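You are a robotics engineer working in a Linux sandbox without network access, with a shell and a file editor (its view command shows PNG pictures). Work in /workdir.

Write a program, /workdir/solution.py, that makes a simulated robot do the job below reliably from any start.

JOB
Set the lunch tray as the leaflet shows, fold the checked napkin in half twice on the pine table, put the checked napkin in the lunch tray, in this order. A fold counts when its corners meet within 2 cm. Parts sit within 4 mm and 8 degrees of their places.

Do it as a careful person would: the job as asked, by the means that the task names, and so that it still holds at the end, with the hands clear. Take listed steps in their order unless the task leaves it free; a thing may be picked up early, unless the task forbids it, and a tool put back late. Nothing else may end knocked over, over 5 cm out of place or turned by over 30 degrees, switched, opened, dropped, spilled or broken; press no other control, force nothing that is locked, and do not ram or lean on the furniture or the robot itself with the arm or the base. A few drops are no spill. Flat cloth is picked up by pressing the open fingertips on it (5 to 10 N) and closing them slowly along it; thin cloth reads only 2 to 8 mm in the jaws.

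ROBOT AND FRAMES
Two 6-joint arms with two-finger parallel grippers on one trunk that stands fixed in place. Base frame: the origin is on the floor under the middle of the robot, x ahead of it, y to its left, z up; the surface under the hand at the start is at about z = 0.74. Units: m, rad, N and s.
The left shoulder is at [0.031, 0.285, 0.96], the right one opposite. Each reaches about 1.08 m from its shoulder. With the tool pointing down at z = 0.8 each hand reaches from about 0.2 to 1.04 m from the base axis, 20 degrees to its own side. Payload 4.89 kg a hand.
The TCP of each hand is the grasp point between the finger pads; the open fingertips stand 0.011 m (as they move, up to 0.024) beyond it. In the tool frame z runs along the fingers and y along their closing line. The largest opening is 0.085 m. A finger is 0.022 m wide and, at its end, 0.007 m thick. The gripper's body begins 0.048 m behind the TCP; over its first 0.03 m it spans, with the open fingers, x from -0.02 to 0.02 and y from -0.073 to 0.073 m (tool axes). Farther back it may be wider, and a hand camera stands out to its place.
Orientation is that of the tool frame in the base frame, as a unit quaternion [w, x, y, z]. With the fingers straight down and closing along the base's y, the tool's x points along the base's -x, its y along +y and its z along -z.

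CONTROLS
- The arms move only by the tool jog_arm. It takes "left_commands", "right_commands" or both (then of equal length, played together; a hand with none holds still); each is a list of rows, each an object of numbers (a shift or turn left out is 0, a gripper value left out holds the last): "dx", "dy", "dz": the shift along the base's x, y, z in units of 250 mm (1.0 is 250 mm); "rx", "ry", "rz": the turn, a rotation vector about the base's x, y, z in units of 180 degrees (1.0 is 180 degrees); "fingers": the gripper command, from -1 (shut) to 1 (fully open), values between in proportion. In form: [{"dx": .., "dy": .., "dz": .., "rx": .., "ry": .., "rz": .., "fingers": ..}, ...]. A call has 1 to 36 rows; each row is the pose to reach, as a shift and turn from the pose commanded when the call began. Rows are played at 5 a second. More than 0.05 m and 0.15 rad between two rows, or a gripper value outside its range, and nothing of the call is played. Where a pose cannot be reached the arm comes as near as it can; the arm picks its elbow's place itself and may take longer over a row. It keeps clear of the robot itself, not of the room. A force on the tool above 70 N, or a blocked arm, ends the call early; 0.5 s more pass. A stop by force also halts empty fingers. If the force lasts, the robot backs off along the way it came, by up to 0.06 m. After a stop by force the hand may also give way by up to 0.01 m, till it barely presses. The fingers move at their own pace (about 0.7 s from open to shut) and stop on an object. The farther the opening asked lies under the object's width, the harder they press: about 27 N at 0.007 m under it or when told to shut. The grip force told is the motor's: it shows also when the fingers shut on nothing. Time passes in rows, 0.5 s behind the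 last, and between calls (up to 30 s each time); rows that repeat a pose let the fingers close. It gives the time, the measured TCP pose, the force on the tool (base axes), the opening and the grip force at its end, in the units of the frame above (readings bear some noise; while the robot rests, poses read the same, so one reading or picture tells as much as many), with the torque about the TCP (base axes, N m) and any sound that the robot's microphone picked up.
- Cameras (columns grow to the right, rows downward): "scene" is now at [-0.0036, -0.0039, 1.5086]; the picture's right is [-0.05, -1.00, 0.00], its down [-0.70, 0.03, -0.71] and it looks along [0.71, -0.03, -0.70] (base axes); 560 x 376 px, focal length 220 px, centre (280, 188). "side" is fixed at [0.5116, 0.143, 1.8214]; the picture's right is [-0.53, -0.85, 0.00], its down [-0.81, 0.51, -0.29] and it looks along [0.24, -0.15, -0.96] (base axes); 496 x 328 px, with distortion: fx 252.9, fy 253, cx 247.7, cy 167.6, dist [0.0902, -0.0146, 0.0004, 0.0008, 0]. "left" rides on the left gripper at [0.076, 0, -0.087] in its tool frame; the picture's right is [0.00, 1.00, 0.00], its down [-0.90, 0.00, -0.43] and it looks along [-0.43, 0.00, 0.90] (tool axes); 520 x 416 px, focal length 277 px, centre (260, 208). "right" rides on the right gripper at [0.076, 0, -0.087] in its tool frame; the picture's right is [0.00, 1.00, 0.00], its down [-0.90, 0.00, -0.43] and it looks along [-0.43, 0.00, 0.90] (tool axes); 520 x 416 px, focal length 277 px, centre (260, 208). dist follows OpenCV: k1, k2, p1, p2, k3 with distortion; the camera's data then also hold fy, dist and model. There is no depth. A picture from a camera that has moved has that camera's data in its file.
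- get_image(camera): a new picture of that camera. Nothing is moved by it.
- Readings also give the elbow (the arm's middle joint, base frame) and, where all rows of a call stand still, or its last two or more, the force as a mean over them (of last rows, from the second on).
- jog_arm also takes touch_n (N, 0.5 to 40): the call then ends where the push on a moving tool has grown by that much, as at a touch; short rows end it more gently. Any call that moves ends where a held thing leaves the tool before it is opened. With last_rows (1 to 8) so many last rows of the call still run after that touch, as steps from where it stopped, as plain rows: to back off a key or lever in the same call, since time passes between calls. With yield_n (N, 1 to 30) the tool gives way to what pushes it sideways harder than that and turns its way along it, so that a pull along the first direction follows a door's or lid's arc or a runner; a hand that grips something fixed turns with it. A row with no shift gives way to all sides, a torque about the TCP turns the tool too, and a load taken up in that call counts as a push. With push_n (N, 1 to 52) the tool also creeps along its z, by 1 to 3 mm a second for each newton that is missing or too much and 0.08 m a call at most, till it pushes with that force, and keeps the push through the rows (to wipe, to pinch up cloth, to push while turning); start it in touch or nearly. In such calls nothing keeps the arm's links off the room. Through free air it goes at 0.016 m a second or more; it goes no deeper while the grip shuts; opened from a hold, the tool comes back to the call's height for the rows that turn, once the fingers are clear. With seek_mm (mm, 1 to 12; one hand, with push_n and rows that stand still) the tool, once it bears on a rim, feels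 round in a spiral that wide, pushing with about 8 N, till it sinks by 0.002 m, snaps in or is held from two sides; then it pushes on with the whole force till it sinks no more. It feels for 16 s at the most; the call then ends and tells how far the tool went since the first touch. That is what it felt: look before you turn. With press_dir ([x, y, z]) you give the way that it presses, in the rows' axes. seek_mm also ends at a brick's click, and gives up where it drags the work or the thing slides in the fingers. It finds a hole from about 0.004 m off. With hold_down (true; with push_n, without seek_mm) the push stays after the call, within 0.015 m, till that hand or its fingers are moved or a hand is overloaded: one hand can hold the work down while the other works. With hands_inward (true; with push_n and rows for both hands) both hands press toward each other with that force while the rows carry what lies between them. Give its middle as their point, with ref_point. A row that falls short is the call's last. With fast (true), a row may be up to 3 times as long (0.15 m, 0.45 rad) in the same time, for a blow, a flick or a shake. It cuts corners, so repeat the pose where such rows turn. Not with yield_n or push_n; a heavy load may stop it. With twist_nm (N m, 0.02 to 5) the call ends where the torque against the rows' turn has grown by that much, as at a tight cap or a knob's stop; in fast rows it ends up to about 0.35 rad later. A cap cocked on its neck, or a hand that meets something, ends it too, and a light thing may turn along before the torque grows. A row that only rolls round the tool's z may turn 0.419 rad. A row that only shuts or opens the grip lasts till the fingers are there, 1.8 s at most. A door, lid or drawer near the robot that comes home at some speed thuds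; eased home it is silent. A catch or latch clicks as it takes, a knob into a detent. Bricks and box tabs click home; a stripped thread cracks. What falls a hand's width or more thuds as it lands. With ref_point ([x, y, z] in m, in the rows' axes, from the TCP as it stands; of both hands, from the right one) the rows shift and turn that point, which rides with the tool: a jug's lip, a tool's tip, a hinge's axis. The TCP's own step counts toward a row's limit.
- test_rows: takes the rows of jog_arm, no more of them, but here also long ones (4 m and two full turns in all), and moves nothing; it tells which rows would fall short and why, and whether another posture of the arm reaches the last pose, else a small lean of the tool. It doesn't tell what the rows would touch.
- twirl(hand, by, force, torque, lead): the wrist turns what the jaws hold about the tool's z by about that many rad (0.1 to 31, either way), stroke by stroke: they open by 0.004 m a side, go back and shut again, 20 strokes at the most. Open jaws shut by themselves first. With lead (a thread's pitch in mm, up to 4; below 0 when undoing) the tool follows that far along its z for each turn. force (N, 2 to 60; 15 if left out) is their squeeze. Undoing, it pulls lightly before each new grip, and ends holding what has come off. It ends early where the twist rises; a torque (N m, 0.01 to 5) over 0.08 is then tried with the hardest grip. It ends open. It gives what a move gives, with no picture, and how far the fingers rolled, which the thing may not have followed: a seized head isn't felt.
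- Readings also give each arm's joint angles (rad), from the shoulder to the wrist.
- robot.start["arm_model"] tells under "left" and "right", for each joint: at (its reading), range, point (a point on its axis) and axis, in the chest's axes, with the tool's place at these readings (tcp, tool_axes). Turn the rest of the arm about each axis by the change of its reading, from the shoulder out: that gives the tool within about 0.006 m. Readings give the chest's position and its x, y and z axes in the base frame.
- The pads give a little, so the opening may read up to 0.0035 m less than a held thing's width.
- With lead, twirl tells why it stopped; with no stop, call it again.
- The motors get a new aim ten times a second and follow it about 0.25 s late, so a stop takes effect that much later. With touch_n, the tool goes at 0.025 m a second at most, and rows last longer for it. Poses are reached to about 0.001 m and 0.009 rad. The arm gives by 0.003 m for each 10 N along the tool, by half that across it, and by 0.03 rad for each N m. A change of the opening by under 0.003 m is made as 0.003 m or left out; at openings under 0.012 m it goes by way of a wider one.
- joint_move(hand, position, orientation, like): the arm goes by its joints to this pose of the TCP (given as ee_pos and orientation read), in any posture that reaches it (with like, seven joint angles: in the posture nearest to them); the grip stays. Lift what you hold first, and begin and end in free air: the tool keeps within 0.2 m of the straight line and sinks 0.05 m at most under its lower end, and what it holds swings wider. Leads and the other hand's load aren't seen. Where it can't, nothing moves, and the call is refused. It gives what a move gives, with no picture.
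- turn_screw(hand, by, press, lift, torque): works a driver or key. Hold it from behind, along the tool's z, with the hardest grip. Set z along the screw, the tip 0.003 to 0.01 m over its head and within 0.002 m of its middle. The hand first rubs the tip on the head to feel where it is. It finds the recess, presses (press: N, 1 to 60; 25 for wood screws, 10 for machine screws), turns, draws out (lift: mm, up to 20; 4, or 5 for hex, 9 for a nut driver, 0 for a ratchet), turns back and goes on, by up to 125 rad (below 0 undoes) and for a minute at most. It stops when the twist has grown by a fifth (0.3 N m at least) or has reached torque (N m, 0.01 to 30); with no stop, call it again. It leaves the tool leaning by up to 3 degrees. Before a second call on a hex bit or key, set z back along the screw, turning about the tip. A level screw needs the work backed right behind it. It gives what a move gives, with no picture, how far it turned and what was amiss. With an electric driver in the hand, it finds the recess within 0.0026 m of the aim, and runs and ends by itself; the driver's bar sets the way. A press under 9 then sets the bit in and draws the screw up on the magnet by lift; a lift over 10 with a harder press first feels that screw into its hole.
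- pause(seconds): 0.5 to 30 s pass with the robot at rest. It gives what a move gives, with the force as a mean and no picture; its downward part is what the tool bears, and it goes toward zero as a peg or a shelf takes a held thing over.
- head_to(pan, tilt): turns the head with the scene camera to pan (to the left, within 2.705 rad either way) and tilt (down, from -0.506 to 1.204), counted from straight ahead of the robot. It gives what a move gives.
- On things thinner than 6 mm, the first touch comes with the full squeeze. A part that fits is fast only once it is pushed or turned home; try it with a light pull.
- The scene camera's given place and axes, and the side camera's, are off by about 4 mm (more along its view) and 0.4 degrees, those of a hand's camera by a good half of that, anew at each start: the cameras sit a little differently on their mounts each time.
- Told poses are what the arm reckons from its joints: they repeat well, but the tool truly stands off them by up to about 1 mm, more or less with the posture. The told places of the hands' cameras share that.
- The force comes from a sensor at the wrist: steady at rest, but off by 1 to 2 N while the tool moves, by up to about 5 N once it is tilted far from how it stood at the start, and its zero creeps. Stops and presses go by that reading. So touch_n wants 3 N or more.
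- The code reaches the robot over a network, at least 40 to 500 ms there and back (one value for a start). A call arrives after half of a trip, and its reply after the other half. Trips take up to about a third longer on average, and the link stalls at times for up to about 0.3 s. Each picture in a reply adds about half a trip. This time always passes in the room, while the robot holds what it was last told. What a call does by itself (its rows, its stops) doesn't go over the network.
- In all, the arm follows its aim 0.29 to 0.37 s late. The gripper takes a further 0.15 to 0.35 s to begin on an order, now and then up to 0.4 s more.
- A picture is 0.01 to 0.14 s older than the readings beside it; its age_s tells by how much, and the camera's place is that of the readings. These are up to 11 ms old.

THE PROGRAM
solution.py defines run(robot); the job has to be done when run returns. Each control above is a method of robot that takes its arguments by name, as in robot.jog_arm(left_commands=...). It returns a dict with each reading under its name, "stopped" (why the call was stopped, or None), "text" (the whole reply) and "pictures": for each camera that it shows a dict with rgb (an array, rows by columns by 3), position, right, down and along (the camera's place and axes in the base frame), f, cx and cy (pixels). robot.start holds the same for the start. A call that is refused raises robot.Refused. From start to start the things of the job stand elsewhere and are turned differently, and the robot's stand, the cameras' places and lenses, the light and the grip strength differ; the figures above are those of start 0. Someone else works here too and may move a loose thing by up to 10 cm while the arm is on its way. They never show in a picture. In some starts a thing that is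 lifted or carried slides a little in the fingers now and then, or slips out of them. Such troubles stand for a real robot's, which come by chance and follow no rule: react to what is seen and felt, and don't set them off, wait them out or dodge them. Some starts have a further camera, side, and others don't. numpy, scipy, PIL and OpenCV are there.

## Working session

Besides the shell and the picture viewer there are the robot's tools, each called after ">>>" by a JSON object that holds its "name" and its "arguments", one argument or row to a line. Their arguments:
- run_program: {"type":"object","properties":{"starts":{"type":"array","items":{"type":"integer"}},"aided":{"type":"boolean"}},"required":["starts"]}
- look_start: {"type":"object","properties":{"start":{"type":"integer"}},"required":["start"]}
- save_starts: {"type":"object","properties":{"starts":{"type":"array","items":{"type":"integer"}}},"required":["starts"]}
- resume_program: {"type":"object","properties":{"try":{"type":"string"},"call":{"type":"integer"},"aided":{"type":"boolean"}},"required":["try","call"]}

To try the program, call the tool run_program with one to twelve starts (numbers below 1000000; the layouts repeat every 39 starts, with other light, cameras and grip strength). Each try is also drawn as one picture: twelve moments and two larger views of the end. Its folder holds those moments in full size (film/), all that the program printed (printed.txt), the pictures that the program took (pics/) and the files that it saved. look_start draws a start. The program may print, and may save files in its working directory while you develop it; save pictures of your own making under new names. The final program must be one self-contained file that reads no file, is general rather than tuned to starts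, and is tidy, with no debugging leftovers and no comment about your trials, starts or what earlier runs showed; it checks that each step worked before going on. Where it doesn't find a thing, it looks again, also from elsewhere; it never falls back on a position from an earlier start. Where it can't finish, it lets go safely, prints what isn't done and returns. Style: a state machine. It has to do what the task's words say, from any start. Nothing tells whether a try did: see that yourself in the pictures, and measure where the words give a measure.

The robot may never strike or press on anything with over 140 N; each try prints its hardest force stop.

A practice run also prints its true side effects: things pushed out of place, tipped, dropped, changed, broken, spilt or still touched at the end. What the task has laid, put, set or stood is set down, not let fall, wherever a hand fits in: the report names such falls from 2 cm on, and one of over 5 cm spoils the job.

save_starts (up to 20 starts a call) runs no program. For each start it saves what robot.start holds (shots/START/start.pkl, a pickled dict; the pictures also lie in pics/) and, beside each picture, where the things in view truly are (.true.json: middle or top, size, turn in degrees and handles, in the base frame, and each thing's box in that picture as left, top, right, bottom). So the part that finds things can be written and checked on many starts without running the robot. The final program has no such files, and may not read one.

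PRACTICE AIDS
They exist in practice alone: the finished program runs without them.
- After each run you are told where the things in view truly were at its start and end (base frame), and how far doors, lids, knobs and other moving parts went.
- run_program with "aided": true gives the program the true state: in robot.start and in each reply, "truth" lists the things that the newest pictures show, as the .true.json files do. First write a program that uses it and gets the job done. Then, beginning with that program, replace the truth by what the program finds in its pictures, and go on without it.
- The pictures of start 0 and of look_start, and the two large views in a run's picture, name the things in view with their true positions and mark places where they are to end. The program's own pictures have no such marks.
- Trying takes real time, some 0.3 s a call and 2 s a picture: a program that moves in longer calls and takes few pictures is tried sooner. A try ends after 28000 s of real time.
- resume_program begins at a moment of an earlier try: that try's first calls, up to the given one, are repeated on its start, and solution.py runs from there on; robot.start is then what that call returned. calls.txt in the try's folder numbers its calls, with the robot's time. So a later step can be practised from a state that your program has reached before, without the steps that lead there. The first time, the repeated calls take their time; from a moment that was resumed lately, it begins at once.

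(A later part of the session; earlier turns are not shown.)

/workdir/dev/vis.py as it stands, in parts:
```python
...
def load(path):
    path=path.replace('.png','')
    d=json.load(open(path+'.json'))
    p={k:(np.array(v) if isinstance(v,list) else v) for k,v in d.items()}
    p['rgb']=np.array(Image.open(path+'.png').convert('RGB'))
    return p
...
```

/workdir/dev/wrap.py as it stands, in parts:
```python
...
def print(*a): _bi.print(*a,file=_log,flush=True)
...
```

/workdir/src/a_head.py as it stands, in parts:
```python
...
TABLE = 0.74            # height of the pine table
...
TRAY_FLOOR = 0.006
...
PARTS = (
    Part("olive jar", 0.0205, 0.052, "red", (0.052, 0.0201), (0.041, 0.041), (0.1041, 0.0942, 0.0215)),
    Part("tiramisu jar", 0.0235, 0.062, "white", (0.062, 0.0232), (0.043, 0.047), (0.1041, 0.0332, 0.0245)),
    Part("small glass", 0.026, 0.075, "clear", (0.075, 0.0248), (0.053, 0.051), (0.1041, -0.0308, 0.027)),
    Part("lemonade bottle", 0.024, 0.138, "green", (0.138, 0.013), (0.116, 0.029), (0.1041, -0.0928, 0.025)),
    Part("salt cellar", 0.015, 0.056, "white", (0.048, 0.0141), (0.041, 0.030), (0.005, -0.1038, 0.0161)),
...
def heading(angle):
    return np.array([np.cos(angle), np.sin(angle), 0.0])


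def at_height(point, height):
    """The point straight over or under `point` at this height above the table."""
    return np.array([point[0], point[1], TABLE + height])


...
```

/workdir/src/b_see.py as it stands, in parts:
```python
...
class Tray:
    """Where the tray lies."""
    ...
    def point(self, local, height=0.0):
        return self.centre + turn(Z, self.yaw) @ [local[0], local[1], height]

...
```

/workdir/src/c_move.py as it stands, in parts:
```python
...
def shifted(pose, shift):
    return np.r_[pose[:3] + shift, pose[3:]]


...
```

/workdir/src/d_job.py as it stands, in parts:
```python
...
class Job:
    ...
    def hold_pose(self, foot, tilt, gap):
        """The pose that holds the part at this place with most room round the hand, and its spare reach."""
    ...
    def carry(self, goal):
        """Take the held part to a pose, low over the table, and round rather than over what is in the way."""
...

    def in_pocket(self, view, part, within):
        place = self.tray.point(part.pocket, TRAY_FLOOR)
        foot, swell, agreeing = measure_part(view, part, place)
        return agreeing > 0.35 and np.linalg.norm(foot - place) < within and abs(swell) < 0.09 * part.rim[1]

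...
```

```bash
cd /workdir && cat > dev/t_carry.py <<'E'
import json,glob,time
exec(''.join(open(f).read() for f in sorted(glob.glob('src/*.py'))))
class A:
    def move(s,w,step): s.w=w['right']; return True
tot=Counter()
for k in range(39):
    T={}
    for f in glob.glob('shots/%d/pics/*.true.json'%k):
        L=json.load(open(f)); L=L if isinstance(L,list) else L.get('things',L)
        for t in L: T[t['name']+('_top' if 'top' in t else '')]=t
    if not all(p.name in T for p in PARTS): print(k,'missing'); continue
    j=object.__new__(Job); j.arms=A(); j.tray=Tray(np.array(T['pine table_top']['top'])[:2]+[-0.098,-0.225],0); j.feet={p:at_height(T[p.name]['centre'],0) for p in PARTS}; out=''
    for p in PARTS:
        j.part=p; t=time.time()
        for tilt in (0.45,0.55,0.65,0.75):
            g,r=j.hold_pose(j.feet[p],tilt,2*p.radius+0.022 if p.colour!='green' else 0.053); s,r2=j.hold_pose(j.tray.point(p.pocket,TRAY_FLOOR),tilt,p.grip[1]+0.009)
            if min(r,r2)>0.008: break
        j.arms.aim={'right':g}; j.carry(shifted(s,-0.055*heading(s[3]))); w=np.array(j.arms.w)
        h=w[0,2]-TABLE-p.grip[0]-0.011; tot[round(h,3)]+=1
        out+=' %3.0f/%.1f/%.1fs'%(1000*h,np.linalg.norm(np.diff(w[:,:2],axis=0),axis=1).sum(),time.time()-t)
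        j.feet[p]=j.tray.point(p.pocket,TRAY_FLOOR)
    if any(x in out for x in (' 75/',' 95/','160/')): print(k,out)
print(tot)
E
python3 dev/t_carry.py
```

```text
2   43/0.2/0.0s  75/0.2/0.1s  43/0.3/0.0s  43/0.2/0.0s  43/0.1/0.0s  43/0.1/0.0s
5   43/0.2/0.0s  43/0.3/0.0s  75/0.3/0.0s  43/0.2/0.0s  43/0.1/0.0s  43/0.2/0.0s
9   75/0.5/0.1s  43/0.3/0.0s  43/0.2/0.0s  43/0.1/0.0s  43/0.3/0.0s  43/0.1/0.0s
14   43/0.3/0.0s  43/0.3/0.0s  43/0.3/0.0s  75/0.2/0.0s  75/0.2/0.0s  43/0.2/0.0s
20   75/0.3/0.1s  43/0.4/0.0s  43/0.3/0.0s  43/0.2/0.0s  43/0.2/0.0s  43/0.1/0.0s
23   75/0.4/0.0s  43/0.3/0.0s  43/0.2/0.0s  43/0.2/0.0s  43/0.2/0.0s  43/0.1/0.0s
27   43/0.2/0.0s  43/0.3/0.0s  43/0.3/0.0s  75/0.3/0.0s  43/0.1/0.0s  43/0.1/0.0s
38   43/0.3/0.0s  43/0.3/0.0s  75/0.3/0.1s  43/0.3/0.0s  43/0.1/0.0s  43/0.1/0.0s
Counter({np.float64(0.043): 225, np.float64(0.075): 9})
```

>>> {"name": "run_program", "arguments": {
  "starts": [2000,2001,2002,2003],
  "aided": true
}}

```text
start 2000: the program ran to its end; ended at 346 s after 164 calls; force stops 0; side effects: none; picture: runs/034_start2000/film.png
truly, at the start (base frame, m): olive jar middle [0.631, -0.333, 0.766], turned -105.0 degrees; tiramisu jar middle [0.596, -0.091, 0.771], turned -83.0 degrees; small glass middle [0.777, -0.394, 0.777], turned 115.0 degrees; lemonade bottle middle [0.899, -0.452, 0.809], turned 117.0 degrees; salt cellar middle [0.9, -0.365, 0.768], turned 26.0 degrees; pepper pot middle [0.604, -0.178, 0.768], turned 105.0 degrees; checked napkin middle [0.773, 0.235, 0.74], its own corners [[0.584, 0.376, 0.741], [0.632, 0.057, 0.741], [0.952, 0.099, 0.741], [0.903, 0.419, 0.741]], 100% lying open; pine table top [0.892, 0.08, 0.74], turned -90.0 degrees; lunch tray top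 [0.763, -0.123, 0.746], turned -90.0 degrees; lunch tray middle [0.794, -0.145, 0.754], turned -90.0 degrees
truly, at the end (base frame, m): olive jar middle [0.898, -0.051, 0.772], turned -77.0 degrees; tiramisu jar middle [0.899, -0.113, 0.777], turned -72.0 degrees; small glass middle [0.899, -0.176, 0.783], turned 177.0 degrees; lemonade bottle middle [0.898, -0.238, 0.815], turned 131.0 degrees; salt cellar middle [0.799, -0.249, 0.774], turned 34.0 degrees; pepper pot middle [0.719, -0.249, 0.774], turned 98.0 degrees; checked napkin middle [0.777, -0.141, 0.751], its own corners [[0.693, -0.057, 0.747], [0.702, -0.069, 0.747], [0.708, -0.065, 0.747], [0.692, -0.07, 0.747]], 26% lying open; pine table top [0.892, 0.08, 0.74], turned -90.0 degrees; lunch tray top [0.763, -0.123, 0.746], turned -90.0 degrees; lunch tray middle [0.794, -0.145, 0.754], turned -90.0 degrees; leaflet middle [1.116, 0.166, 0.873], turned -88.0 degrees

start 2001: the program ran to its end; ended at 580 s after 247 calls; force stops 0; side effects: none; picture: runs/034_start2001/film.png
truly, at the start (base frame, m): olive jar middle [0.698, -0.07, 0.766], turned -90.0 degrees; tiramisu jar middle [0.706, -0.006, 0.771], turned -104.0 degrees; small glass middle [0.761, -0.367, 0.777], turned 0.0 degrees; lemonade bottle middle [0.853, -0.308, 0.809], turned 100.0 degrees; salt cellar middle [0.931, -0.274, 0.768], turned -76.0 degrees; pepper pot middle [0.695, -0.166, 0.768], turned 124.0 degrees; checked napkin middle [0.874, 0.277, 0.74], its own corners [[0.759, 0.484, 0.741], [0.673, 0.172, 0.741], [0.982, 0.079, 0.741], [1.069, 0.391, 0.741]], 100% lying open; pine table top [0.992, 0.13, 0.74], turned -90.0 degrees; lunch tray top [0.863, -0.073, 0.746], turned -90.0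 degrees
truly, at the end (base frame, m): olive jar middle [0.999, -0.001, 0.772], turned -120.0 degrees; tiramisu jar middle [0.996, -0.064, 0.777], turned -98.0 degrees; small glass middle [0.999, -0.125, 0.783], turned 58.0 degrees; lemonade bottle middle [0.997, -0.188, 0.815], turned 105.0 degrees; salt cellar middle [0.9, -0.198, 0.774], turned -72.0 degrees; pepper pot middle [0.819, -0.199, 0.774], turned 121.0 degrees; checked napkin middle [0.867, -0.079, 0.75], its own corners [[0.78, 0.002, 0.747], [0.787, -0.014, 0.747], [0.792, -0.011, 0.747], [0.783, -0.006, 0.748]], 27% lying open; pine table top [0.992, 0.13, 0.74], turned -90.0 degrees; lunch tray top [0.863, -0.073, 0.746], turned -90.0 degrees; lunch tray middle [0.894, -0.095, 0.754], turned -90.0 degrees; leaflet middle [1.184, 0.138, 0.873], turned -93.0 degrees

start 2002: the program ran to its end; ended at 388 s after 177 calls; force stops 0; side effects: none; picture: runs/034_start2002/film.png
truly, at the start (base frame, m): olive jar middle [0.658, 0.061, 0.766], turned -59.0 degrees; tiramisu jar middle [0.656, -0.19, 0.771], turned -35.0 degrees; small glass middle [0.906, -0.266, 0.777], turned 177.0 degrees; lemonade bottle middle [0.748, -0.327, 0.809], turned -121.0 degrees; salt cellar middle [0.971, -0.281, 0.768], turned -143.0 degrees; pepper pot middle [0.741, -0.237, 0.768], turned -125.0 degrees; checked napkin middle [0.825, 0.338, 0.74], its own corners [[0.628, 0.468, 0.741], [0.695, 0.152, 0.741], [1.012, 0.213, 0.741], [0.944, 0.529, 0.741]], 100% lying open; pine table top [0.942, 0.18, 0.74], turned -90.0 degrees; lunch tray top [0.813, -0.023, 0.746], turned -90.0 degrees; lunch tray middle [0.844, -0.045, 0.754], turned -90.0 degrees
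truly, at the end (base frame, m): olive jar middle [0.948, 0.049, 0.772], turned -66.0 degrees; tiramisu jar middle [0.949, -0.013, 0.777], turned 6.0 degrees; small glass middle [0.949, -0.076, 0.783], turned -131.0 degrees; lemonade bottle middle [0.948, -0.138, 0.815], turned -107.0 degrees; salt cellar middle [0.849, -0.149, 0.774], turned -134.0 degrees; pepper pot middle [0.769, -0.149, 0.774], turned -119.0 degrees; checked napkin middle [0.807, -0.021, 0.749], its own corners [[0.738, 0.075, 0.747], [0.741, 0.064, 0.748], [0.745, 0.063, 0.747], [0.737, 0.062, 0.751]], 26% lying open; pine table top [0.942, 0.18, 0.74], turned -90.0 degrees; lunch tray top [0.813, -0.023, 0.746], turned -90.0 degrees; lunch tray middle [0.844, -0.045, 0.754], turned -90.0 degrees; leaflet middle [1.137, 0.253, 0.873], turned -85.0 degrees

start 2003: the program ran to its end; ended at 369 s after 178 calls; force stops 0; side effects: none; picture: runs/034_start2003/film.png
truly, at the start (base frame, m): olive jar middle [0.643, -0.15, 0.766], turned -24.0 degrees; tiramisu jar middle [0.734, -0.526, 0.771], turned -43.0 degrees; small glass middle [0.682, -0.435, 0.777], turned 12.0 degrees; lemonade bottle middle [0.861, -0.543, 0.809], turned 162.0 degrees; salt cellar middle [0.969, -0.422, 0.768], turned 113.0 degrees; pepper pot middle [0.9, -0.42, 0.768], turned 61.0 degrees; checked napkin middle [0.784, 0.124, 0.74], its own corners [[0.59, 0.259, 0.741], [0.648, -0.059, 0.741], [0.967, -0.007, 0.741], [0.909, 0.311, 0.741]], 100% lying open; pine table top [0.942, -0.02, 0.74], turned -90.0 degrees; lunch tray top [0.813, -0.223, 0.746], turned -90.0 degrees; lunch tray middle [0.844, -0.245, 0.754], turned -90.0 degrees
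truly, at the end (base frame, m): olive jar middle [0.95, -0.151, 0.772], turned -27.0 degrees; tiramisu jar middle [0.948, -0.212, 0.777], turned 28.0 degrees; small glass middle [0.949, -0.276, 0.783], turned 79.0 degrees; lemonade bottle middle [0.949, -0.337, 0.815], turned 177.0 degrees; salt cellar middle [0.849, -0.349, 0.774], turned 88.0 degrees; pepper pot middle [0.77, -0.349, 0.774], turned 65.0 degrees; checked napkin middle [0.806, -0.22, 0.749], its own corners [[0.733, -0.123, 0.747], [0.743, -0.135, 0.747], [0.747, -0.135, 0.747], [0.734, -0.139, 0.748]], 27% lying open; pine table top [0.942, -0.02, 0.74], turned -90.0 degrees; lunch tray top [0.813, -0.223, 0.746], turned -90.0 degrees; lunch tray middle [0.844, -0.245, 0.754], turned -90.0 degrees; leaflet middle [1.125, -0.029, 0.873], turned -86.0 degrees
```

```bash
cd /workdir; cat > dev/rel.py <<'E'
import sys,re,glob,json,numpy as np
def naps(l): return np.array([list(map(int,t.split())) for t in re.findall(r'\(([-\d ]+)\)',l)])
AB=dict(SURVEY='',NEXT_PART='',FIND_PART='F',PICK_PART='P',SEAT_PART='s',CHECK_PART='c',PUT_BACK='B',FIND_NAPKIN='n',DRAW_NAPKIN='D',FIRST_FOLD='1',SECOND_FOLD='2',CARRY_NAPKIN='C',CHECK_NAPKIN='k')
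for d in sorted(sum((glob.glob('runs/%s_*'%r) for r in sys.argv[1:]),[])):
    L=open(d+'/log.txt').read().split('\n'); s=''; seq=''; bad=''
    for i,l in enumerate(L):
        m=re.match(r'STATE (\w+) ?(\w*)',l)
        if m: seq+=' ' if m[1]=='NEXT_PART' else AB.get(m[1],'<'+m[1]+'>')
        m=re.match(r'RESULT (FIRST|SECOND|CARRY)',l)
        if m:
            C=naps(l)
            if m[1]=='FIRST': s+=' F n%d,%d 0-3(%d %d) 1-2(%d %d)'%(C[1,0],C[2,0],*(C[0]-C[3])[:2],*(C[1]-C[2])[:2])
            else: s+=' |%s '%m[1][0]+''.join('(%d %d)'%tuple((C[k]-C[0])[:2]) for k in (1,2,3))+' z%d =%s'%(C[:,2].max(),l.split()[-1])
        if re.search(r' l11 .* r11 ',l) and seq[-1] in '2C' and float(re.findall(r'g(0\.\d+)',l)[0])<0.018 and 'l11' in l and abs(eval(re.findall(r'l11 (\[[^]]*\])',l)[0])[2]-0.762)<0.008: s+=' g%s'%'/'.join(str(int(x)) for x in re.findall(r'g0\.(\d+)',l))
        if re.search('Stopped:|CRASH|Error',l) or 'STOP' in l and 'touch_n' not in l: bad+='\n      !! '+re.sub(r'F?\[[^]]*\]','',l)[:170]
    print(d[5:].replace('start',''),L[0][5:] if L[0].startswith('TUNE') and len(L[0])>8 else '',seq+('\n    '+s if s else '')+bad)
E
python3 dev/rel.py 034; grep -hE 'sheet|still_there' runs/034_*/log.txt | sed -E 's/Sheet\(\[\[.*\]\]//' | tr -s ' \n' ' '; echo; for s in 0 1 2 3; do sed -n '/STATE CHECK_NAP/,/RESULT/p' runs/034_start200$s/log.txt | grep -E 'measure|in_p' | sed -E 's/measure_part \[[^]]*\]//; s/in_pocket//' | tr -s ' \n' ' '; echo; done
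```

```text
034_2000   Psc Psc Psc Psc Psc Psc n1n2nCk Psc 
     F n-8,-18 0-3(10 4) 1-2(10 2) g32/36 |S (-2 -2)(-2 -3)(-8 -5) z3 =9 g44/95 |C (9 -12)(15 -8)(-1 -13) z7 =17
034_2001   Psc PsFPsc Psc Psc Psc Psc nDn1n2nCk PFPFPFPFPFPFPFPFPFPFPF
     F n-5,-15 0-3(10 4) 1-2(10 2) g32/32 |S (-1 -3)(-1 -5)(-9 -5) z3 =10 g41/27 |C (7 -17)(12 -14)(3 -9) z8 =18
      !!   #31 t70 r15   g0.0148  STOP stopped in row 5 (right hand): the held thing left the tool; the commanded pose is now the
      !! Stopped: the step PICK_PART keeps failing.  Not done: stand the olive jar in its pocket.
034_2002   Psc Psc Psc Psc Psc Psc nDn1n2nCk Psc 
     F n-10,-19 0-3(10 6) 1-2(9 1) g35/40 |S (0 -5)(0 -5)(-8 -8) z3 =11 g45/88 |C (3 -11)(7 -12)(-1 -13) z11 =14
034_2003   Psc Psc Psc Psc Psc Psc n1n2nCk Psc Psc 
     F n-6,-15 0-3(11 6) 1-2(9 4) g36/36 |S (-1 -3)(-2 -5)(-9 -7) z4 =11 g41/84 |C (10 -12)(14 -12)(1 -16) z8 =18
 sheet L0.3210 W0.3196 yaw0.133 fill0.92) 0 still_there True sheet L0.3075 W0.1600 yaw0.004 fill0.92) 1 still_there True sheet L0.1429 W0.1626 yaw0.003 fill0.91) 2 still_there True sheet L0.1737 W0.1760 yaw0.041 fill0.89) 2 sheet L0.3201 W0.3195 yaw-0.292 fill0.91) 0 still_there True sheet L0.3206 W0.3203 yaw-0.034 fill0.91) 0 still_there True sheet L0.3101 W0.1595 yaw-0.001 fill0.93) 1 still_there True sheet L0.1439 W0.1626 yaw-0.000 fill0.93) 2 still_there True sheet L0.1736 W0.1762 yaw0.051 fill0.87) 2 sheet L0.3197 W0.3189 yaw0.191 fill0.91) 0 still_there True sheet L0.3202 W0.3194 yaw0.011 fill0.92) 0 still_there True sheet L0.3058 W0.1592 yaw-0.006 fill0.93) 1 still_there True sheet L0.1397 W0.1623 yaw0.007 fill0.92) 2 still_there True sheet L0.1716 W0.1693 yaw-0.097 fill0.89) 2 sheet L0.3211 W0.3192 yaw0.162 fill0.92) 0 still_there True sheet L0.3092 W0.1594 yaw-0.001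 fill0.93) 1 still_there True sheet L0.1467 W0.1619 yaw0.045 fill0.90) 2 still_there True sheet L0.1723 W0.1794 yaw-0.086 fill0.82) 2 
 0.0000 0.0000 False 0.0004 0.4861 True 0.0002 0.8333 True 0.0000 0.7966 True 0.0005 0.8085 True 0.0003 0.8504 True 
 0.0000 0.0000 False 0.0004 0.5278 True 0.0002 1.0000 True 0.0000 1.0000 True 0.0007 0.8043 True 0.0003 0.7872 True 
 0.0000 0.0000 False 0.0006 0.5833 True 0.0002 1.0000 True -0.0000 0.6994 True 0.0008 0.8936 True 0.0003 0.9119 True 
 0.0000 0.0000 False 0.0005 0.4306 True 0.0002 0.6250 True -0.0008 0.2758 False 0.0005 0.6957 True 0.0003 0.7826 True 
```

```bash
cd /workdir && sed -n '/RESULT CHECK_NAP/,$p' runs/034_start2001/log.txt | sed -E 's/F\[[^]]*\]//g' | cut -c1-150 | head -24; grep -n -A42 'STATE SEAT_PART tira' runs/034_start2001/log.txt | sed -E 's/F\[[^]]*\]//g; s/^[0-9]+-//' | cut -c1-140 | head -52
```

```text
RESULT CHECK_NAPKIN (148 3 7) (155 -14 7) (160 -11 7) (151 -6 8) spread 18
STATE NEXT_PART 
STATE PICK_PART olive jar
  #169 t443 r11 [0.9927, -0.0036, 0.8365]  g0.0632  
  #170 picture right
    search_part [ 1.0003 -0.0005  0.746 ]
    measure_part [ 1.0001 -0.0011  0.746 ] 0.0003 0.8750
  #171 t446 r7 [0.9948, -0.0029, 0.8173]  g0.0632 {'touch_n': 6} STOP stopped in row 5 (right hand): the force on the tool changed by as much as was a
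  #172 picture right
    measure_part [ 1.     -0.0008  0.746 ] 0.0003 0.7500
  #173 t449 r5 [0.9945, -0.004, 0.8973]  g0.0632  
STATE FIND_PART olive jar
  #174 t452 r8 [0.9138, -0.0184, 1.0286]  g0.0852  
  #175 picture right
    search_part [1.    0.    0.746]
STATE PICK_PART olive jar
  #176 t456 r10 [0.9938, -0.0037, 0.8359]  g0.0632  
  #177 picture right
    search_part [ 1.0005 -0.001   0.746 ]
    measure_part [ 0.9999 -0.0011  0.746 ] 0.0003 0.8472
  #178 t459 r7 [0.9944, -0.0044, 0.8175]  g0.0632 {'touch_n': 6} STOP stopped in row 5 (right hand): the force on the tool changed by as much as was a
  #179 picture right
    measure_part [ 1.0001 -0.0011  0.746 ] 0.0003 0.6806
  #180 t462 r5 [0.9939, -0.0049, 0.8981]  g0.0632  
67:STATE SEAT_PART tiramisu jar
  #31 t70 r15 [0.744, -0.0235, 0.8368]  g0.0148  STOP stopped in row 5 (right hand): the held thing left the tool; the commanded pose is now
  #32 t72 r5 [0.7438, -0.0235, 0.887]  g0.0000  
STATE FIND_PART tiramisu jar
  #33 t74 r6 [0.6586, -0.0418, 1.0286]  g0.0848  
  #34 picture right
    search_part [ 0.702 -0.01   0.74 ]
STATE PICK_PART tiramisu jar
  #35 t78 r7 [0.6974, -0.0127, 0.8409]  g0.0689  
  #36 picture right
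    search_part [ 0.704  -0.0095  0.74  ]
    measure_part [ 0.7034 -0.0094  0.74  ] 0.0001 0.9306
  #37 t82 r8 [0.6992, -0.0123, 0.7938]  g0.0689 {'touch_n': 6} 
  #38 picture right
    measure_part [ 0.7034 -0.0094  0.74  ] 0.0002 0.7778
  #39 t85 r3 [0.6992, -0.0123, 0.7939]  g0.0464  
83:STATE SEAT_PART tiramisu jar
  #40 t89 r15 [0.9526, -0.1009, 0.8368]  g0.0464  
  #41 picture right
    measure_part [ 0.9574 -0.0984  0.7829] 0.0003 0.4583
    held_foot [ 0.9574 -0.0983  0.7829]
    fitted Tray([ 0.8953 -0.0954] 0.0007) 0.9315
  #42 t92 r5 [0.9947, -0.0642, 0.8356]  g0.0464  
  #43 picture right
    measure_part [ 0.9996 -0.0619  0.7819] 0.0003 0.4003
    held_foot [ 0.9995 -0.0619  0.7819]
  #44 t94 r3 [0.9948, -0.0643, 0.8332]  g0.0464  
  #45 t100 r24 [0.9942, -0.0648, 0.7998]  g0.0464 {'touch_n': 4} STOP stopped in row 23 (right hand): the force on the tool changed by as mu
  #46 t102 r3 [0.9942, -0.0648, 0.7999]  g0.0556  
  #47 t104 r5 [0.9942, -0.0647, 0.8484]  g0.0559  
STATE CHECK_PART tiramisu jar
  #48 picture right
    measure_part [ 0.9991 -0.0622  0.746 ] 0.0004 0.9028
    in_pocket True
STATE NEXT_PART tiramisu jar
STATE PICK_PART small glass
  #49 t109 r17 [0.7574, -0.3678, 0.8539]  g0.0748  
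  #50 picture right
    search_part [ 0.7625 -0.3675  0.74  ]
    measure_part [ 0.7622 -0.3677  0.74  ] 0.0001 0.9861
  #51 t113 r8 [0.7569, -0.3677, 0.8038]  g0.0748 {'touch_n': 6} 
  #52 picture right
    measure_part [ 0.7618 -0.368   0.74  ] 0.0004 0.7222
  #53 t116 r3 [0.757, -0.3677, 0.804]  g0.0520  
STATE SEAT_PART small glass
  #54 t120 r18 [0.9684, -0.1773, 0.8466]  g0.0520  
  #55 picture right
    measure_part [ 0.9713 -0.1747  0.7832] 0.0003 0.4306
    held_foot [ 0.9715 -0.1743  0.7832]
    fitted Tray([ 0.8952 -0.0952] -0.0001) 0.8281
  #56 t123 r5 [0.9958, -0.1291, 0.8455]  g0.0520  
  #57 picture right
```

```bash
cd /workdir && wc -l src/*.py && cat src/a_head.py src/b_see.py
```

```text
   87 src/a_head.py
  411 src/b_see.py
  176 src/c_move.py
  325 src/d_job.py
  193 src/e_cloth.py
   10 src/f_run.py
 1202 total
"""Set the lunch tray, fold the checked napkin twice and put it in the tray.

The right hand stands the six parts in their pockets.  Both hands then fold the
napkin and carry it over.  Everything is found with the right hand's camera.
"""
from collections import Counter
from contextlib import suppress
from dataclasses import dataclass
from enum import Enum, auto

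import cv2
import numpy as np
from scipy.optimize import least_squares
from scipy.spatial.transform import Rotation

X, Y, Z = np.eye(3)
HANDS = ("left", "right")
SIDE = {"left": 1, "right": -1}

TABLE = 0.74            # height of the pine table
FULL_GAP = 0.085        # largest opening of a gripper
CAMERA_AT = np.array([0.076, 0.0, -0.087])          # hand camera in the tool frame
CAMERA_AXES = np.array([[0.0, -0.9027, -0.4303], [1.0, 0.0, 0.0], [0.0, -0.4303, 0.9027]])

# The tray in its own frame: x away from the robot, origin under its middle.
TRAY_HALF = np.array([0.1385, 0.1297])
TRAY_FLOOR = 0.006
TRAY_TOP = 0.0277
TRAY_INNER = (0.0688, -0.0777)                      # inner edges of the two pocket blocks
NAPKIN_PLACE = np.array([-0.031, 0.022])          # the middle of the large compartment
NAPKIN_SIDE = 0.322


class Unfinished(Exception):
    """The job cannot go on."""


@dataclass(frozen=True)
class Part:
    """An upright round part and the pocket that the leaflet gives it."""
    name: str
    radius: float
    height: float
    colour: str
    rim: tuple          # height and radius of the circle that shows best from above
    grip: tuple         # height and width at which it is held
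    pocket: tuple       # x, y and radius in the tray's frame


PARTS = (
    Part("olive jar", 0.0205, 0.052, "red", (0.052, 0.0201), (0.041, 0.041), (0.1041, 0.0942, 0.0215)),
    Part("tiramisu jar", 0.0235, 0.062, "white", (0.062, 0.0232), (0.043, 0.047), (0.1041, 0.0332, 0.0245)),
    Part("small glass", 0.026, 0.075, "clear", (0.075, 0.0248), (0.053, 0.051), (0.1041, -0.0308, 0.027)),
    Part("lemonade bottle", 0.024, 0.138, "green", (0.138, 0.013), (0.116, 0.029), (0.1041, -0.0928, 0.025)),
    Part("salt cellar", 0.015, 0.056, "white", (0.048, 0.0141), (0.041, 0.030), (0.005, -0.1038, 0.0161)),
    Part("pepper pot", 0.015, 0.056, "black", (0.048, 0.0141), (0.041, 0.030), (-0.075, -0.1038, 0.0161)),
)


# ---------------------------------------------------------------- geometry

def turn(axis, angle):
    return Rotation.from_rotvec(axis * angle).as_matrix()


def heading(angle):
    return np.array([np.cos(angle), np.sin(angle), 0.0])


def at_height(point, height):
    """The point straight over or under `point` at this height above the table."""
    return np.array([point[0], point[1], TABLE + height])


def circle(count):
    angles = np.arange(count) * 2 * np.pi / count
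    return np.column_stack([np.cos(angles), np.sin(angles), np.zeros(count)])


def robust_solve(matrix, values, scale, weights=1.0):
    """Least squares that ignores outliers; gives the solution and the residuals."""
    residual = values
    for width in (4, 4, 2, 2, 1, 1, 1):
        root = np.sqrt(weights) / (1 + (residual / (width * scale)) ** 2)
        solution = np.linalg.lstsq(matrix * root[:, None], values * root, rcond=None)[0]
        residual = values - matrix @ solution
    return solution, residual


# ------------------------------------------------------------------ vision

CONVINCING = {"red": 0.5, "white": 0.58, "clear": 0.38, "green": 0.44, "black": 0.48}


def ramp(values, low, high):
    """0 at `low`, 1 at `high`, in proportion between them."""
    return np.clip((values - low) / (high - low), 0, 1).astype(np.float32)


def pine_colour(picture):
    """The colour of the table top, against which all other colours are judged."""
    rgb = cv2.blur(picture["rgb"].astype(np.float32), (3, 3)) + 4
    red, green, blue = rgb.transpose(2, 0, 1)
    wood = (green > 0.68 * red) & (green < 0.92 * red) & (blue < 0.75 * green) & (red > 70)
    return np.median(rgb[wood] if wood.sum() > 2000 else rgb.reshape(-1, 3), axis=0)


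class Grid:
    """A level raster; rows run along x and columns along y."""

    def __init__(self, low, high, step):
        self.step = step
        self.xy = np.stack(np.meshgrid(np.arange(low[0], high[0], step),
                                       np.arange(low[1], high[1], step), indexing="ij"), axis=-1)

    @classmethod
    def around(cls, point, reach, step):
        return cls(np.subtract(point[:2], reach), np.add(point[:2], reach), step)

    def points(self, height):
        return np.dstack([self.xy, np.full(self.xy.shape[:2], TABLE + height)])

    def peak(self, score):
        index = np.unravel_index(np.argmax(score), score.shape)
        return at_height(self.xy[index], 0), float(score[index])

    def polar(self, radius):
        """Distance and direction of each cell of a kernel that covers this radius."""
        reach = int(radius / self.step) + 1
        x, y = np.mgrid[-reach:reach + 1, -reach:reach + 1] * self.step
        return np.hypot(x, y), np.arctan2(y, x)


def correlate(image, kernel):
    return cv2.filter2D(image.astype(np.float32), -1, kernel.astype(np.float32),
                        borderType=cv2.BORDER_CONSTANT)


class View:
    """A hand camera's picture, with the hand itself masked out."""

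    def __init__(self, picture, gap, pine, mount):
        self.picture = picture
        self.rgb = ((picture["rgb"].astype(np.float32) + 4) / pine).astype(np.float32)
        self.centre = np.array([picture["cx"], picture["cy"]]) - 0.5
        self.free = self.clear_of_hand(gap)
        self.remount(mount)

    def remount(self, mount):
        """Correct the told place of the camera by a shift and a turn on its mount."""
        axes = np.column_stack([self.picture[key] for key in ("right", "down", "along")])
        self.origin = self.picture["position"] + axes @ mount[:3]
        self.axes = axes @ Rotation.from_rotvec(mount[3:]).as_matrix()

    def clear_of_hand(self, gap):
        free = np.ones(self.rgb.shape[:2], np.uint8)
        tip = 0.0255 - 1.75 * gap ** 2
        for side in (1, -1):
            def section(z, inner, outer, half):
                return [(x, side * y, z) for x in (-half, half) for y in (inner, outer)]
            heel = section(tip - 0.034, gap / 2 - 0.001, gap / 2 + 0.014, 0.013)
            pad = section(tip + 0.001, gap / 2 - 0.001, gap / 2 + 0.008, 0.012) + heel
            link = section(-0.055, 0.01 + gap / 5, 0.05 + gap / 3, 0.021) + heel
            palm = section(-0.058, 0, 0.07, 0.02) + section(-0.075, 0, 0.07, 0.025)
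            for corners in (pad, link, palm):
                pixels = self.pixels((np.array(corners) - CAMERA_AT) @ CAMERA_AXES)
                cv2.fillConvexPoly(free, cv2.convexHull(pixels.round().astype(np.int32)), 0)
        return cv2.erode(free, np.ones((3, 3), np.uint8)).astype(np.float32)

    def hide(self, part, foot):
        """Leave out what a part with its foot at this point covers."""
        ring = (part.radius + 0.001) * circle(16) + foot
        outline = self.project(np.vstack([ring, ring + part.height * Z]))
        cv2.fillConvexPoly(self.free, cv2.convexHull(outline.clip(-3000, 3000).astype(np.int32)), 0)

    def pixels(self, local):
        return self.centre + self.picture["f"] * local[..., :2] / np.maximum(local[..., 2:], 1e-3)

    def project(self, points):
        return self.pixels((points - self.origin) @ self.axes)

    def unproject(self, pixels, height):
        rays = np.concatenate([(pixels - self.centre) / self.picture["f"],
                               np.ones(pixels.shape[:-1] + (1,))], axis=-1) @ self.axes.T
        return self.origin + rays * (TABLE + height - self.origin[2]) / rays[..., 2:]

    def sample(self, points):
        """The colours at a 2-d array of points, and whether each point is in sight."""
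        where = self.project(points).astype(np.float32)
        rgb = cv2.remap(self.rgb, where, None, cv2.INTER_CUBIC, borderMode=cv2.BORDER_REPLICATE)
        seen = cv2.remap(self.free, where, None, cv2.INTER_NEAREST, borderValue=0)
        return np.maximum(rgb, 0.02), seen

    def trace(self, points, normals, reach, dark_line=False):
        """How far along its normal the edge at each point lies, and how clear it is."""
        offsets = np.linspace(-reach, reach, 41)
        lines = points[:, None] + offsets[:, None] * normals[:, None]
        rgb, seen = self.sample(lines)
        per_pixel = 41 / np.linalg.norm(self.project(lines[:, -1]) - self.project(lines[:, 0]), axis=1)
        rgb = cv2.GaussianBlur(np.sqrt(rgb), (0, 1), 0.6 * float(np.median(per_pixel)))
        slope = np.gradient(rgb, axis=1) * per_pixel[:, None, None]
        if dark_line:
            strength = np.gradient(slope[..., 0], axis=1) * per_pixel[:, None]
        else:
            strength = np.linalg.norm(slope, axis=2)
        best = np.argmax((strength * np.exp(-0.5 * (offsets / reach) ** 2))[:, 1:-1], axis=1) + 1
        before, peak, after = (strength[np.arange(len(best)), best + k] for k in (-1, 0, 1))
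        fine = np.clip(0.5 * (before - after) / np.minimum(before - 2 * peak + after, -1e-9), -1, 1)
        return offsets[best] + fine * reach / 20, ramp(peak, 0.012, 0.05) * seen.min(axis=1)


def likeness(rgb, colour):
    """How well each pixel fits the named colour, from 0 to 1."""
    red, green, blue = np.moveaxis(np.log(rgb), -1, 0)
    redness, yellowness = red - green + 0.2, green - blue + 0.36
    grey = ramp(np.abs(redness), 0.12, 0.07) * ramp(np.abs(yellowness), 0.17, 0.09)
    return {
        "red": lambda: ramp(redness, 0.2, 0.35) * ramp(yellowness, 0.18, 0.11),
        "white": lambda: grey * ramp(green, -0.2, 0.05),
        "black": lambda: grey * ramp(green, -0.1, -0.5),
        "green": lambda: ramp(redness, 0.02, -0.12) * ramp(yellowness, 0.15, 0.3),
        "gold": lambda: ramp(redness, -0.08, 0.0) * ramp(yellowness, 0.2, 0.4),
        "pine": lambda: ramp(yellowness, 0.14, 0.22) * ramp(np.abs(redness - 0.19), 0.09, 0.05),
        "walnut": lambda: ramp(redness, 0.19, 0.25) * ramp(yellowness, 0.08, 0.14) * ramp(green, -0.1, -0.3),
    }[colour]()


def ring_evidence(rgb, seen, grid, radius):
    """For each cell, the share of a circle round it that shows as an edge, and the share in sight."""
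    smooth = cv2.GaussianBlur(np.sqrt(rgb), (0, 0), 0.7)
    along_x, along_y = np.gradient(smooth, axis=(0, 1))
    weight = seen / ((along_x ** 2 + along_y ** 2).sum(axis=2) + 0.03 ** 2)
    distance, angle = grid.polar(radius + 0.004)
    ring = np.exp(-0.5 * ((distance - radius) / 0.0012) ** 2)
    ring /= ring.sum()
    edges = (correlate((along_x ** 2 - along_y ** 2).sum(axis=2) * weight, ring * np.cos(2 * angle))
             + correlate(2 * (along_x * along_y).sum(axis=2) * weight, ring * np.sin(2 * angle)))
    return edges, correlate(seen, ring)


class Tray:
    """Where the tray lies."""

    def __init__(self, centre, yaw):
        self.centre, self.yaw = at_height(centre, 0), yaw

    def point(self, local, height=0.0):
        return self.centre + turn(Z, self.yaw) @ [local[0], local[1], height]

    def local(self, points):
        return (points[..., :2] - self.centre[:2]) @ turn(Z, self.yaw)[:2, :2]

    def ground(self, points, part):
        """The heights on which this part would stand at these points."""
        local = self.local(points)
        raised = (local[..., 0] > TRAY_INNER[0]) | (local[..., 1] < TRAY_INNER[1])
        for *middle, radius in (other.pocket for other in PARTS if other.pocket[2] > part.radius):
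            raised &= np.linalg.norm(local - middle, axis=-1) > radius - part.radius + 0.004
        return np.where(raised, TRAY_TOP, TRAY_FLOOR) * (np.abs(local) < TRAY_HALF).all(axis=-1)

    def outline(self, empty):
        """Points and outward normals of the top edges: the outer sides first, then the inner ones."""
        (far, left), (inner_x, inner_y) = TRAY_HALF, TRAY_INNER
        points, normals = [], []
        for start, end, normal in (((far, -left), (far, left), X), ((-far, -left), (far, -left), -Y),
                                   ((inner_x, inner_y), (inner_x, left), -X),
                                   ((-far, inner_y), (inner_x, inner_y), Y)):
            points.append(np.linspace([*start, 0], [*end, 0], 32)[2:-2])
            normals.append(np.tile(normal, (28, 1)))
        for part in empty:
            points.append(np.array([*part.pocket[:2], 0]) + part.pocket[2] * circle(40))
            normals.append(-circle(40))
        rotation = turn(Z, self.yaw)
        return np.vstack(points) @ rotation.T + self.centre + TRAY_TOP * Z, np.vstack(normals) @ rotation.T

    def trace(self, view, empty, reach):
        """The outline with its offsets in this view; outer edges count only where their wall is hidden."""
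        points, normals = self.outline(empty)
        offsets, clear = view.trace(points, normals, reach)
        clear[:56] *= (((view.origin - points) * normals).sum(axis=1) < 0)[:56]
        return points, normals, offsets, clear

    def fitted(self, view, empty, reaches=(0.006, 0.003, 0.002)):
        """The tray that fits the edges in this view best, and the share of them that agree."""
        tray, agreeing = self, 0.0
        for reach in reaches:
            points, normals, offsets, clear = tray.trace(view, empty, reach)
            if clear.sum() < 25:
                return self, 0.0
            lever = np.cross(points - tray.centre, normals)[:, 2]
            step, residual = robust_solve(np.column_stack([normals[:, :2], lever]), offsets, reach / 5, clear)
            tray = Tray(tray.centre[:2] + step[:2], tray.yaw + step[2])
            agreeing = clear[np.abs(residual) < 0.0007].sum() / clear.sum()
        return tray, agreeing


def search_tray(view, empty):
    """Find the tray anywhere on the table; None if it does not show."""
    grid = Grid((0.35, -0.75), (1.25, 0.45), 0.003)
    rgb, seen = view.sample(grid.points(TRAY_TOP))
    wood = (likeness(rgb, "walnut") - likeness(rgb, "pine")) * seen
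    distance, angle = grid.polar(0.22)
    best = (0.0, None)
    for yaw in np.arange(-0.4, 0.41, 0.05):
        beyond = np.maximum(np.abs(distance * np.cos(angle - yaw)) - TRAY_HALF[0],
                            np.abs(distance * np.sin(angle - yaw)) - TRAY_HALF[1])
        inside, outside = (beyond < 0) & (beyond > -0.025), (beyond > 0) & (beyond < 0.025)
        centre, score = grid.peak(correlate(wood, inside / inside.sum() - outside / outside.sum()))
        if score > best[0]:
            best = (score, Tray(centre, yaw))
    if best[0] < 0.5:
        return None
    tray, agreeing = best[1].fitted(view, empty, (0.012, 0.008, 0.005, 0.003))
    return tray if agreeing > 0.4 else None


def calibrate(views, tray):
    """The camera's error on its mount that makes all views of the empty tray agree."""
    marks = []
    for view in views:
        fit, agreeing = tray.fitted(view, PARTS, (0.01, 0.006, 0.003))
        points, normals, offsets, clear = fit.trace(view, PARTS, 0.003)
        marks.append((view.project(points + offsets[:, None] * normals), clear * (agreeing > 0.4)))

    def misfit(values):
        points, normals = Tray(values[6:8], values[8]).outline(PARTS)
        for view in views:
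            view.remount(values[:6])
        return np.concatenate([((view.unproject(pixels, TRAY_TOP) - points) * normals).sum(axis=1)
                               for view, (pixels, _) in zip(views, marks)])

    def cost(values, weights):
        return np.r_[misfit(values) * weights / 0.003, values[:3] / 0.002, values[3:6] / 0.004]

    guess = np.r_[np.zeros(6), tray.centre[:2], tray.yaw]
    for width in (0.005, 0.002, 0.001, 0.001):
        weights = np.concatenate([clear for _, clear in marks]) / (1 + (misfit(guess) / width) ** 2)
        guess = least_squares(cost, guess, args=(weights,), x_scale=0.001).x
    misfit(guess)
    return guess[:6], Tray(guess[6:8], guess[8])


def part_evidence(view, part, grid, foot):
    """For each cell, how much it looks as if the part stood there, and how well that shows."""
    height, radius = part.rim
    rgb, seen = view.sample(grid.points(foot + height))
    ring, in_sight = ring_evidence(rgb, seen, grid, radius)
    ring = np.maximum(ring, 0) / np.maximum(in_sight, 0.6)
    distance = grid.polar(radius + 0.008)[0]
    disc = (distance < 0.8 * radius) / (distance < 0.8 * radius).sum()
    if part.colour == "clear":
        line = cv2.morphologyEx(np.log(rgb[..., 0]), cv2.MORPH_BLACKHAT, np.ones((5, 5), np.uint8))
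        band = np.abs(distance - radius) < 0.0012
        colour = correlate(ramp(line, 0.1, 0.35) * seen, band / band.sum()) / np.maximum(in_sight, 0.6)
    elif part.colour == "green":
        cap = correlate(likeness(rgb, "gold") * seen, disc)
        rgb, seen = view.sample(grid.points(foot + 0.08))
        wide = (distance < 0.021) / (distance < 0.021).sum()
        colour = cap * ramp(correlate(likeness(rgb, "green") * seen, wide), 0.03, 0.25)
    else:
        match = likeness(rgb, part.colour) * seen
        band = (distance > radius + 0.003) & (distance < radius + 0.008)
        colour = correlate(match, disc) * ramp(correlate(match, band / band.sum()), 0.8, 0.3)
    return np.sqrt(ring * np.maximum(colour, 0)), ramp(in_sight, 0.5, 0.9)


def search_part(views, part, grid, tray, allowed=True):
    """The foot of the upright part by all these views together; None if it does not show."""
    ground = tray.ground(grid.xy, part)
    best, found = CONVINCING[part.colour], None
    for level in np.unique(ground):
        evidence = [part_evidence(view, part, grid, level) for view in views]
        score = sum(score * sight for score, sight in evidence) / (sum(sight for _, sight in evidence) + 0.2)
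        place, top = grid.peak(score * (allowed & (ground == level)))
        if top > best:
            best, found = top, at_height(place, level)
    return found


def measure_part(view, part, foot):
    """Fit the part's rim near `foot` (a point under it): the foot, the error of size, the share that fits."""
    height, radius = part.rim
    foot, swell, agreeing = np.array(foot), 0.0, 0.0
    normals = circle(72)
    shown = np.ones(72)
    if height < part.height:            # a dome: towards the camera its body hides the outline
        towards = (view.origin - foot) * [1, 1, 0]
        shown = normals @ towards < 0.45 * np.linalg.norm(towards)
    for reach in (0.005, 0.003, 0.002):
        points = foot + height * Z + (radius + swell) * normals
        offsets, clear = view.trace(points, normals, reach, dark_line=part.colour == "clear")
        clear = clear * shown
        if clear.sum() < 10:
            return foot, swell, 0.0
        step, residual = robust_solve(np.column_stack([normals[:, :2], np.ones(72)]), offsets, reach / 6, clear)
        foot[:2] += step[:2]
        swell += step[2]
        agreeing = clear[np.abs(residual) < 0.0005].sum() / shown.sum()
    return foot, swell, agreeing


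def table_region(views, grid):
    """The cells of the grid that lie on the pine table."""
    wood = np.zeros(grid.xy.shape[:2], bool)
    for view in views:
        rgb, seen = view.sample(grid.points(0))
        wood |= np.maximum(likeness(rgb, "pine"), likeness(rgb, "walnut")) * seen > 0.5
    wood = cv2.morphologyEx(wood.astype(np.uint8), cv2.MORPH_OPEN, np.ones((5, 5), np.uint8))
    region = np.zeros_like(wood)
    patches = cv2.findContours(wood, cv2.RETR_EXTERNAL, cv2.CHAIN_APPROX_SIMPLE)[0]
    if patches:
        cv2.fillConvexPoly(region, cv2.convexHull(max(patches, key=cv2.contourArea)), 1)
    return region > 0


def near_edge(views):
    """The x of the table's near edge, from the views that look down on it from above the table."""
    grid = Grid((0.3, -0.6), (0.85, 0.5), 0.001)
    found = []
    for view in views:
        rgb, seen = view.sample(grid.points(0))
        wood = cv2.blur(likeness(rgb, "pine") * seen, (1, 3))
        step = correlate(wood - (1 - wood) * seen, np.r_[-np.ones(15), 0, np.ones(15)][:, None] / 30)
        edge = grid.xy[step.argmax(axis=0), 0, 0][step.max(axis=0) > 0.85]
        found += list(edge[edge < view.origin[0] - 0.02])
    if len(found) < 50:
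        raise Unfinished("the table's edge was not found")
    return float(np.median(found)) + grid.step


def cloth_mask(view, grid):
    """The cells of a millimetre grid that show checked cloth, and those in sight."""
    rgb, seen = view.sample(grid.points(0.002))
    red, green, blue = np.moveaxis(np.log(cv2.blur(rgb, (3, 3))), -1, 0)
    undyed = (green - blue < -0.2) & (seen > 0)
    checks = cv2.morphologyEx((undyed & (red - green > 0.06)).astype(np.uint8), cv2.MORPH_OPEN, np.ones((5, 5)))
    near_checks = cv2.dilate(checks, cv2.getStructuringElement(cv2.MORPH_ELLIPSE, (45, 45))) > 0
    cloth = (undyed & near_checks & ((red - green > -0.02) | (green > -0.25))).astype(np.uint8)
    for operation in (cv2.MORPH_CLOSE, cv2.MORPH_OPEN):
        cloth = cv2.morphologyEx(cloth, operation, np.ones((5, 5)))
    return cloth, seen


def napkin_outline(view, edge):
    """Points round as much of the checked napkin as lies beyond the table's edge; None if it does not show."""
    grid = Grid((edge + 0.003, -0.45), (edge + 0.65, 0.75), 0.001)
    patches = cv2.findContours(cloth_mask(view, grid)[0], cv2.RETR_EXTERNAL, cv2.CHAIN_APPROX_NONE)[0]
    largest = max(patches, key=cv2.contourArea, default=None)
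    if largest is None or cv2.contourArea(largest) < 4000:
        return None
    return grid.points(0)[largest[:, 0, 1], largest[:, 0, 0]]


class Sheet:
    """The napkin's outline, taken as a four-cornered sheet."""

    def __init__(self, outline):
        flat = (1000 * outline[:, :2]).astype(np.float32)
        box = cv2.minAreaRect(flat)
        yaw = (np.radians(box[2]) + np.pi / 4) % (np.pi / 2) - np.pi / 4
        corners = []
        for diagonal in (heading(yaw + np.pi * k / 4) for k in (3, 5, 7, 1)):
            out = outline @ diagonal
            tip = outline[out > out.max() - 0.008].mean(axis=0)
            corners.append(tip + (0.5 * (out.max() - tip @ diagonal) + 0.003) * diagonal)
        self.corners = near_left, near_right, far_right, far_left = np.array(corners)
        self.centre = self.corners.mean(axis=0)
        self.near, self.far = (near_left + near_right) / 2, (far_left + far_right) / 2
        self.yaw = np.arctan2(*(self.far - self.near)[1::-1])
        self.length = np.linalg.norm(self.far - self.near)
        self.width = np.linalg.norm(near_left + far_left - near_right - far_right) / 2
        self.filled = cv2.contourArea(flat) / (box[1][0] * box[1][1])

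    def folds(self):
        """How often the napkin is folded in half, judged by its size; None if it fits no neat fold."""
        for count, (length, width) in enumerate(np.array([(1, 1), (1, 0.5), (0.5, 0.5)]) * NAPKIN_SIDE):
            if -0.04 < self.length - length < 0.02 and abs(self.width - width) < 0.02 and self.filled > 0.82:
                return count
        return None

    def still_there(self, view):
        """Whether the cloth still covers what this view shows of its place."""
        grid = Grid.around(self.centre, 0.25, 0.001)
        cloth, seen = cloth_mask(view, grid)
        place = np.zeros_like(cloth)
        cv2.fillConvexPoly(place, ((self.corners[:, :2] - grid.xy[0, 0]) / grid.step)[:, ::-1].astype(np.int32), 1)
        place = cv2.erode(place & (seen > 0), np.ones((25, 25))) > 0
        return (place & (cloth == 0)).sum() < 800


def far_end(outline):
    """The middle of the far end of a strip that runs away from the robot."""
    end = outline[outline[:, 0] > outline[:, 0].max() - 0.05]
    middle = (end[:, 1].min() + end[:, 1].max()) / 2
    aside = np.abs(end[:, 1] - middle)
    x = np.median(end[aside < 0.06, 0])
    sides = end[(aside > 0.06) & (end[:, 0] < x - 0.008), 1]
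    return at_height((x, (np.median(sides[sides < middle]) + np.median(sides[sides > middle])) / 2), 0)
```

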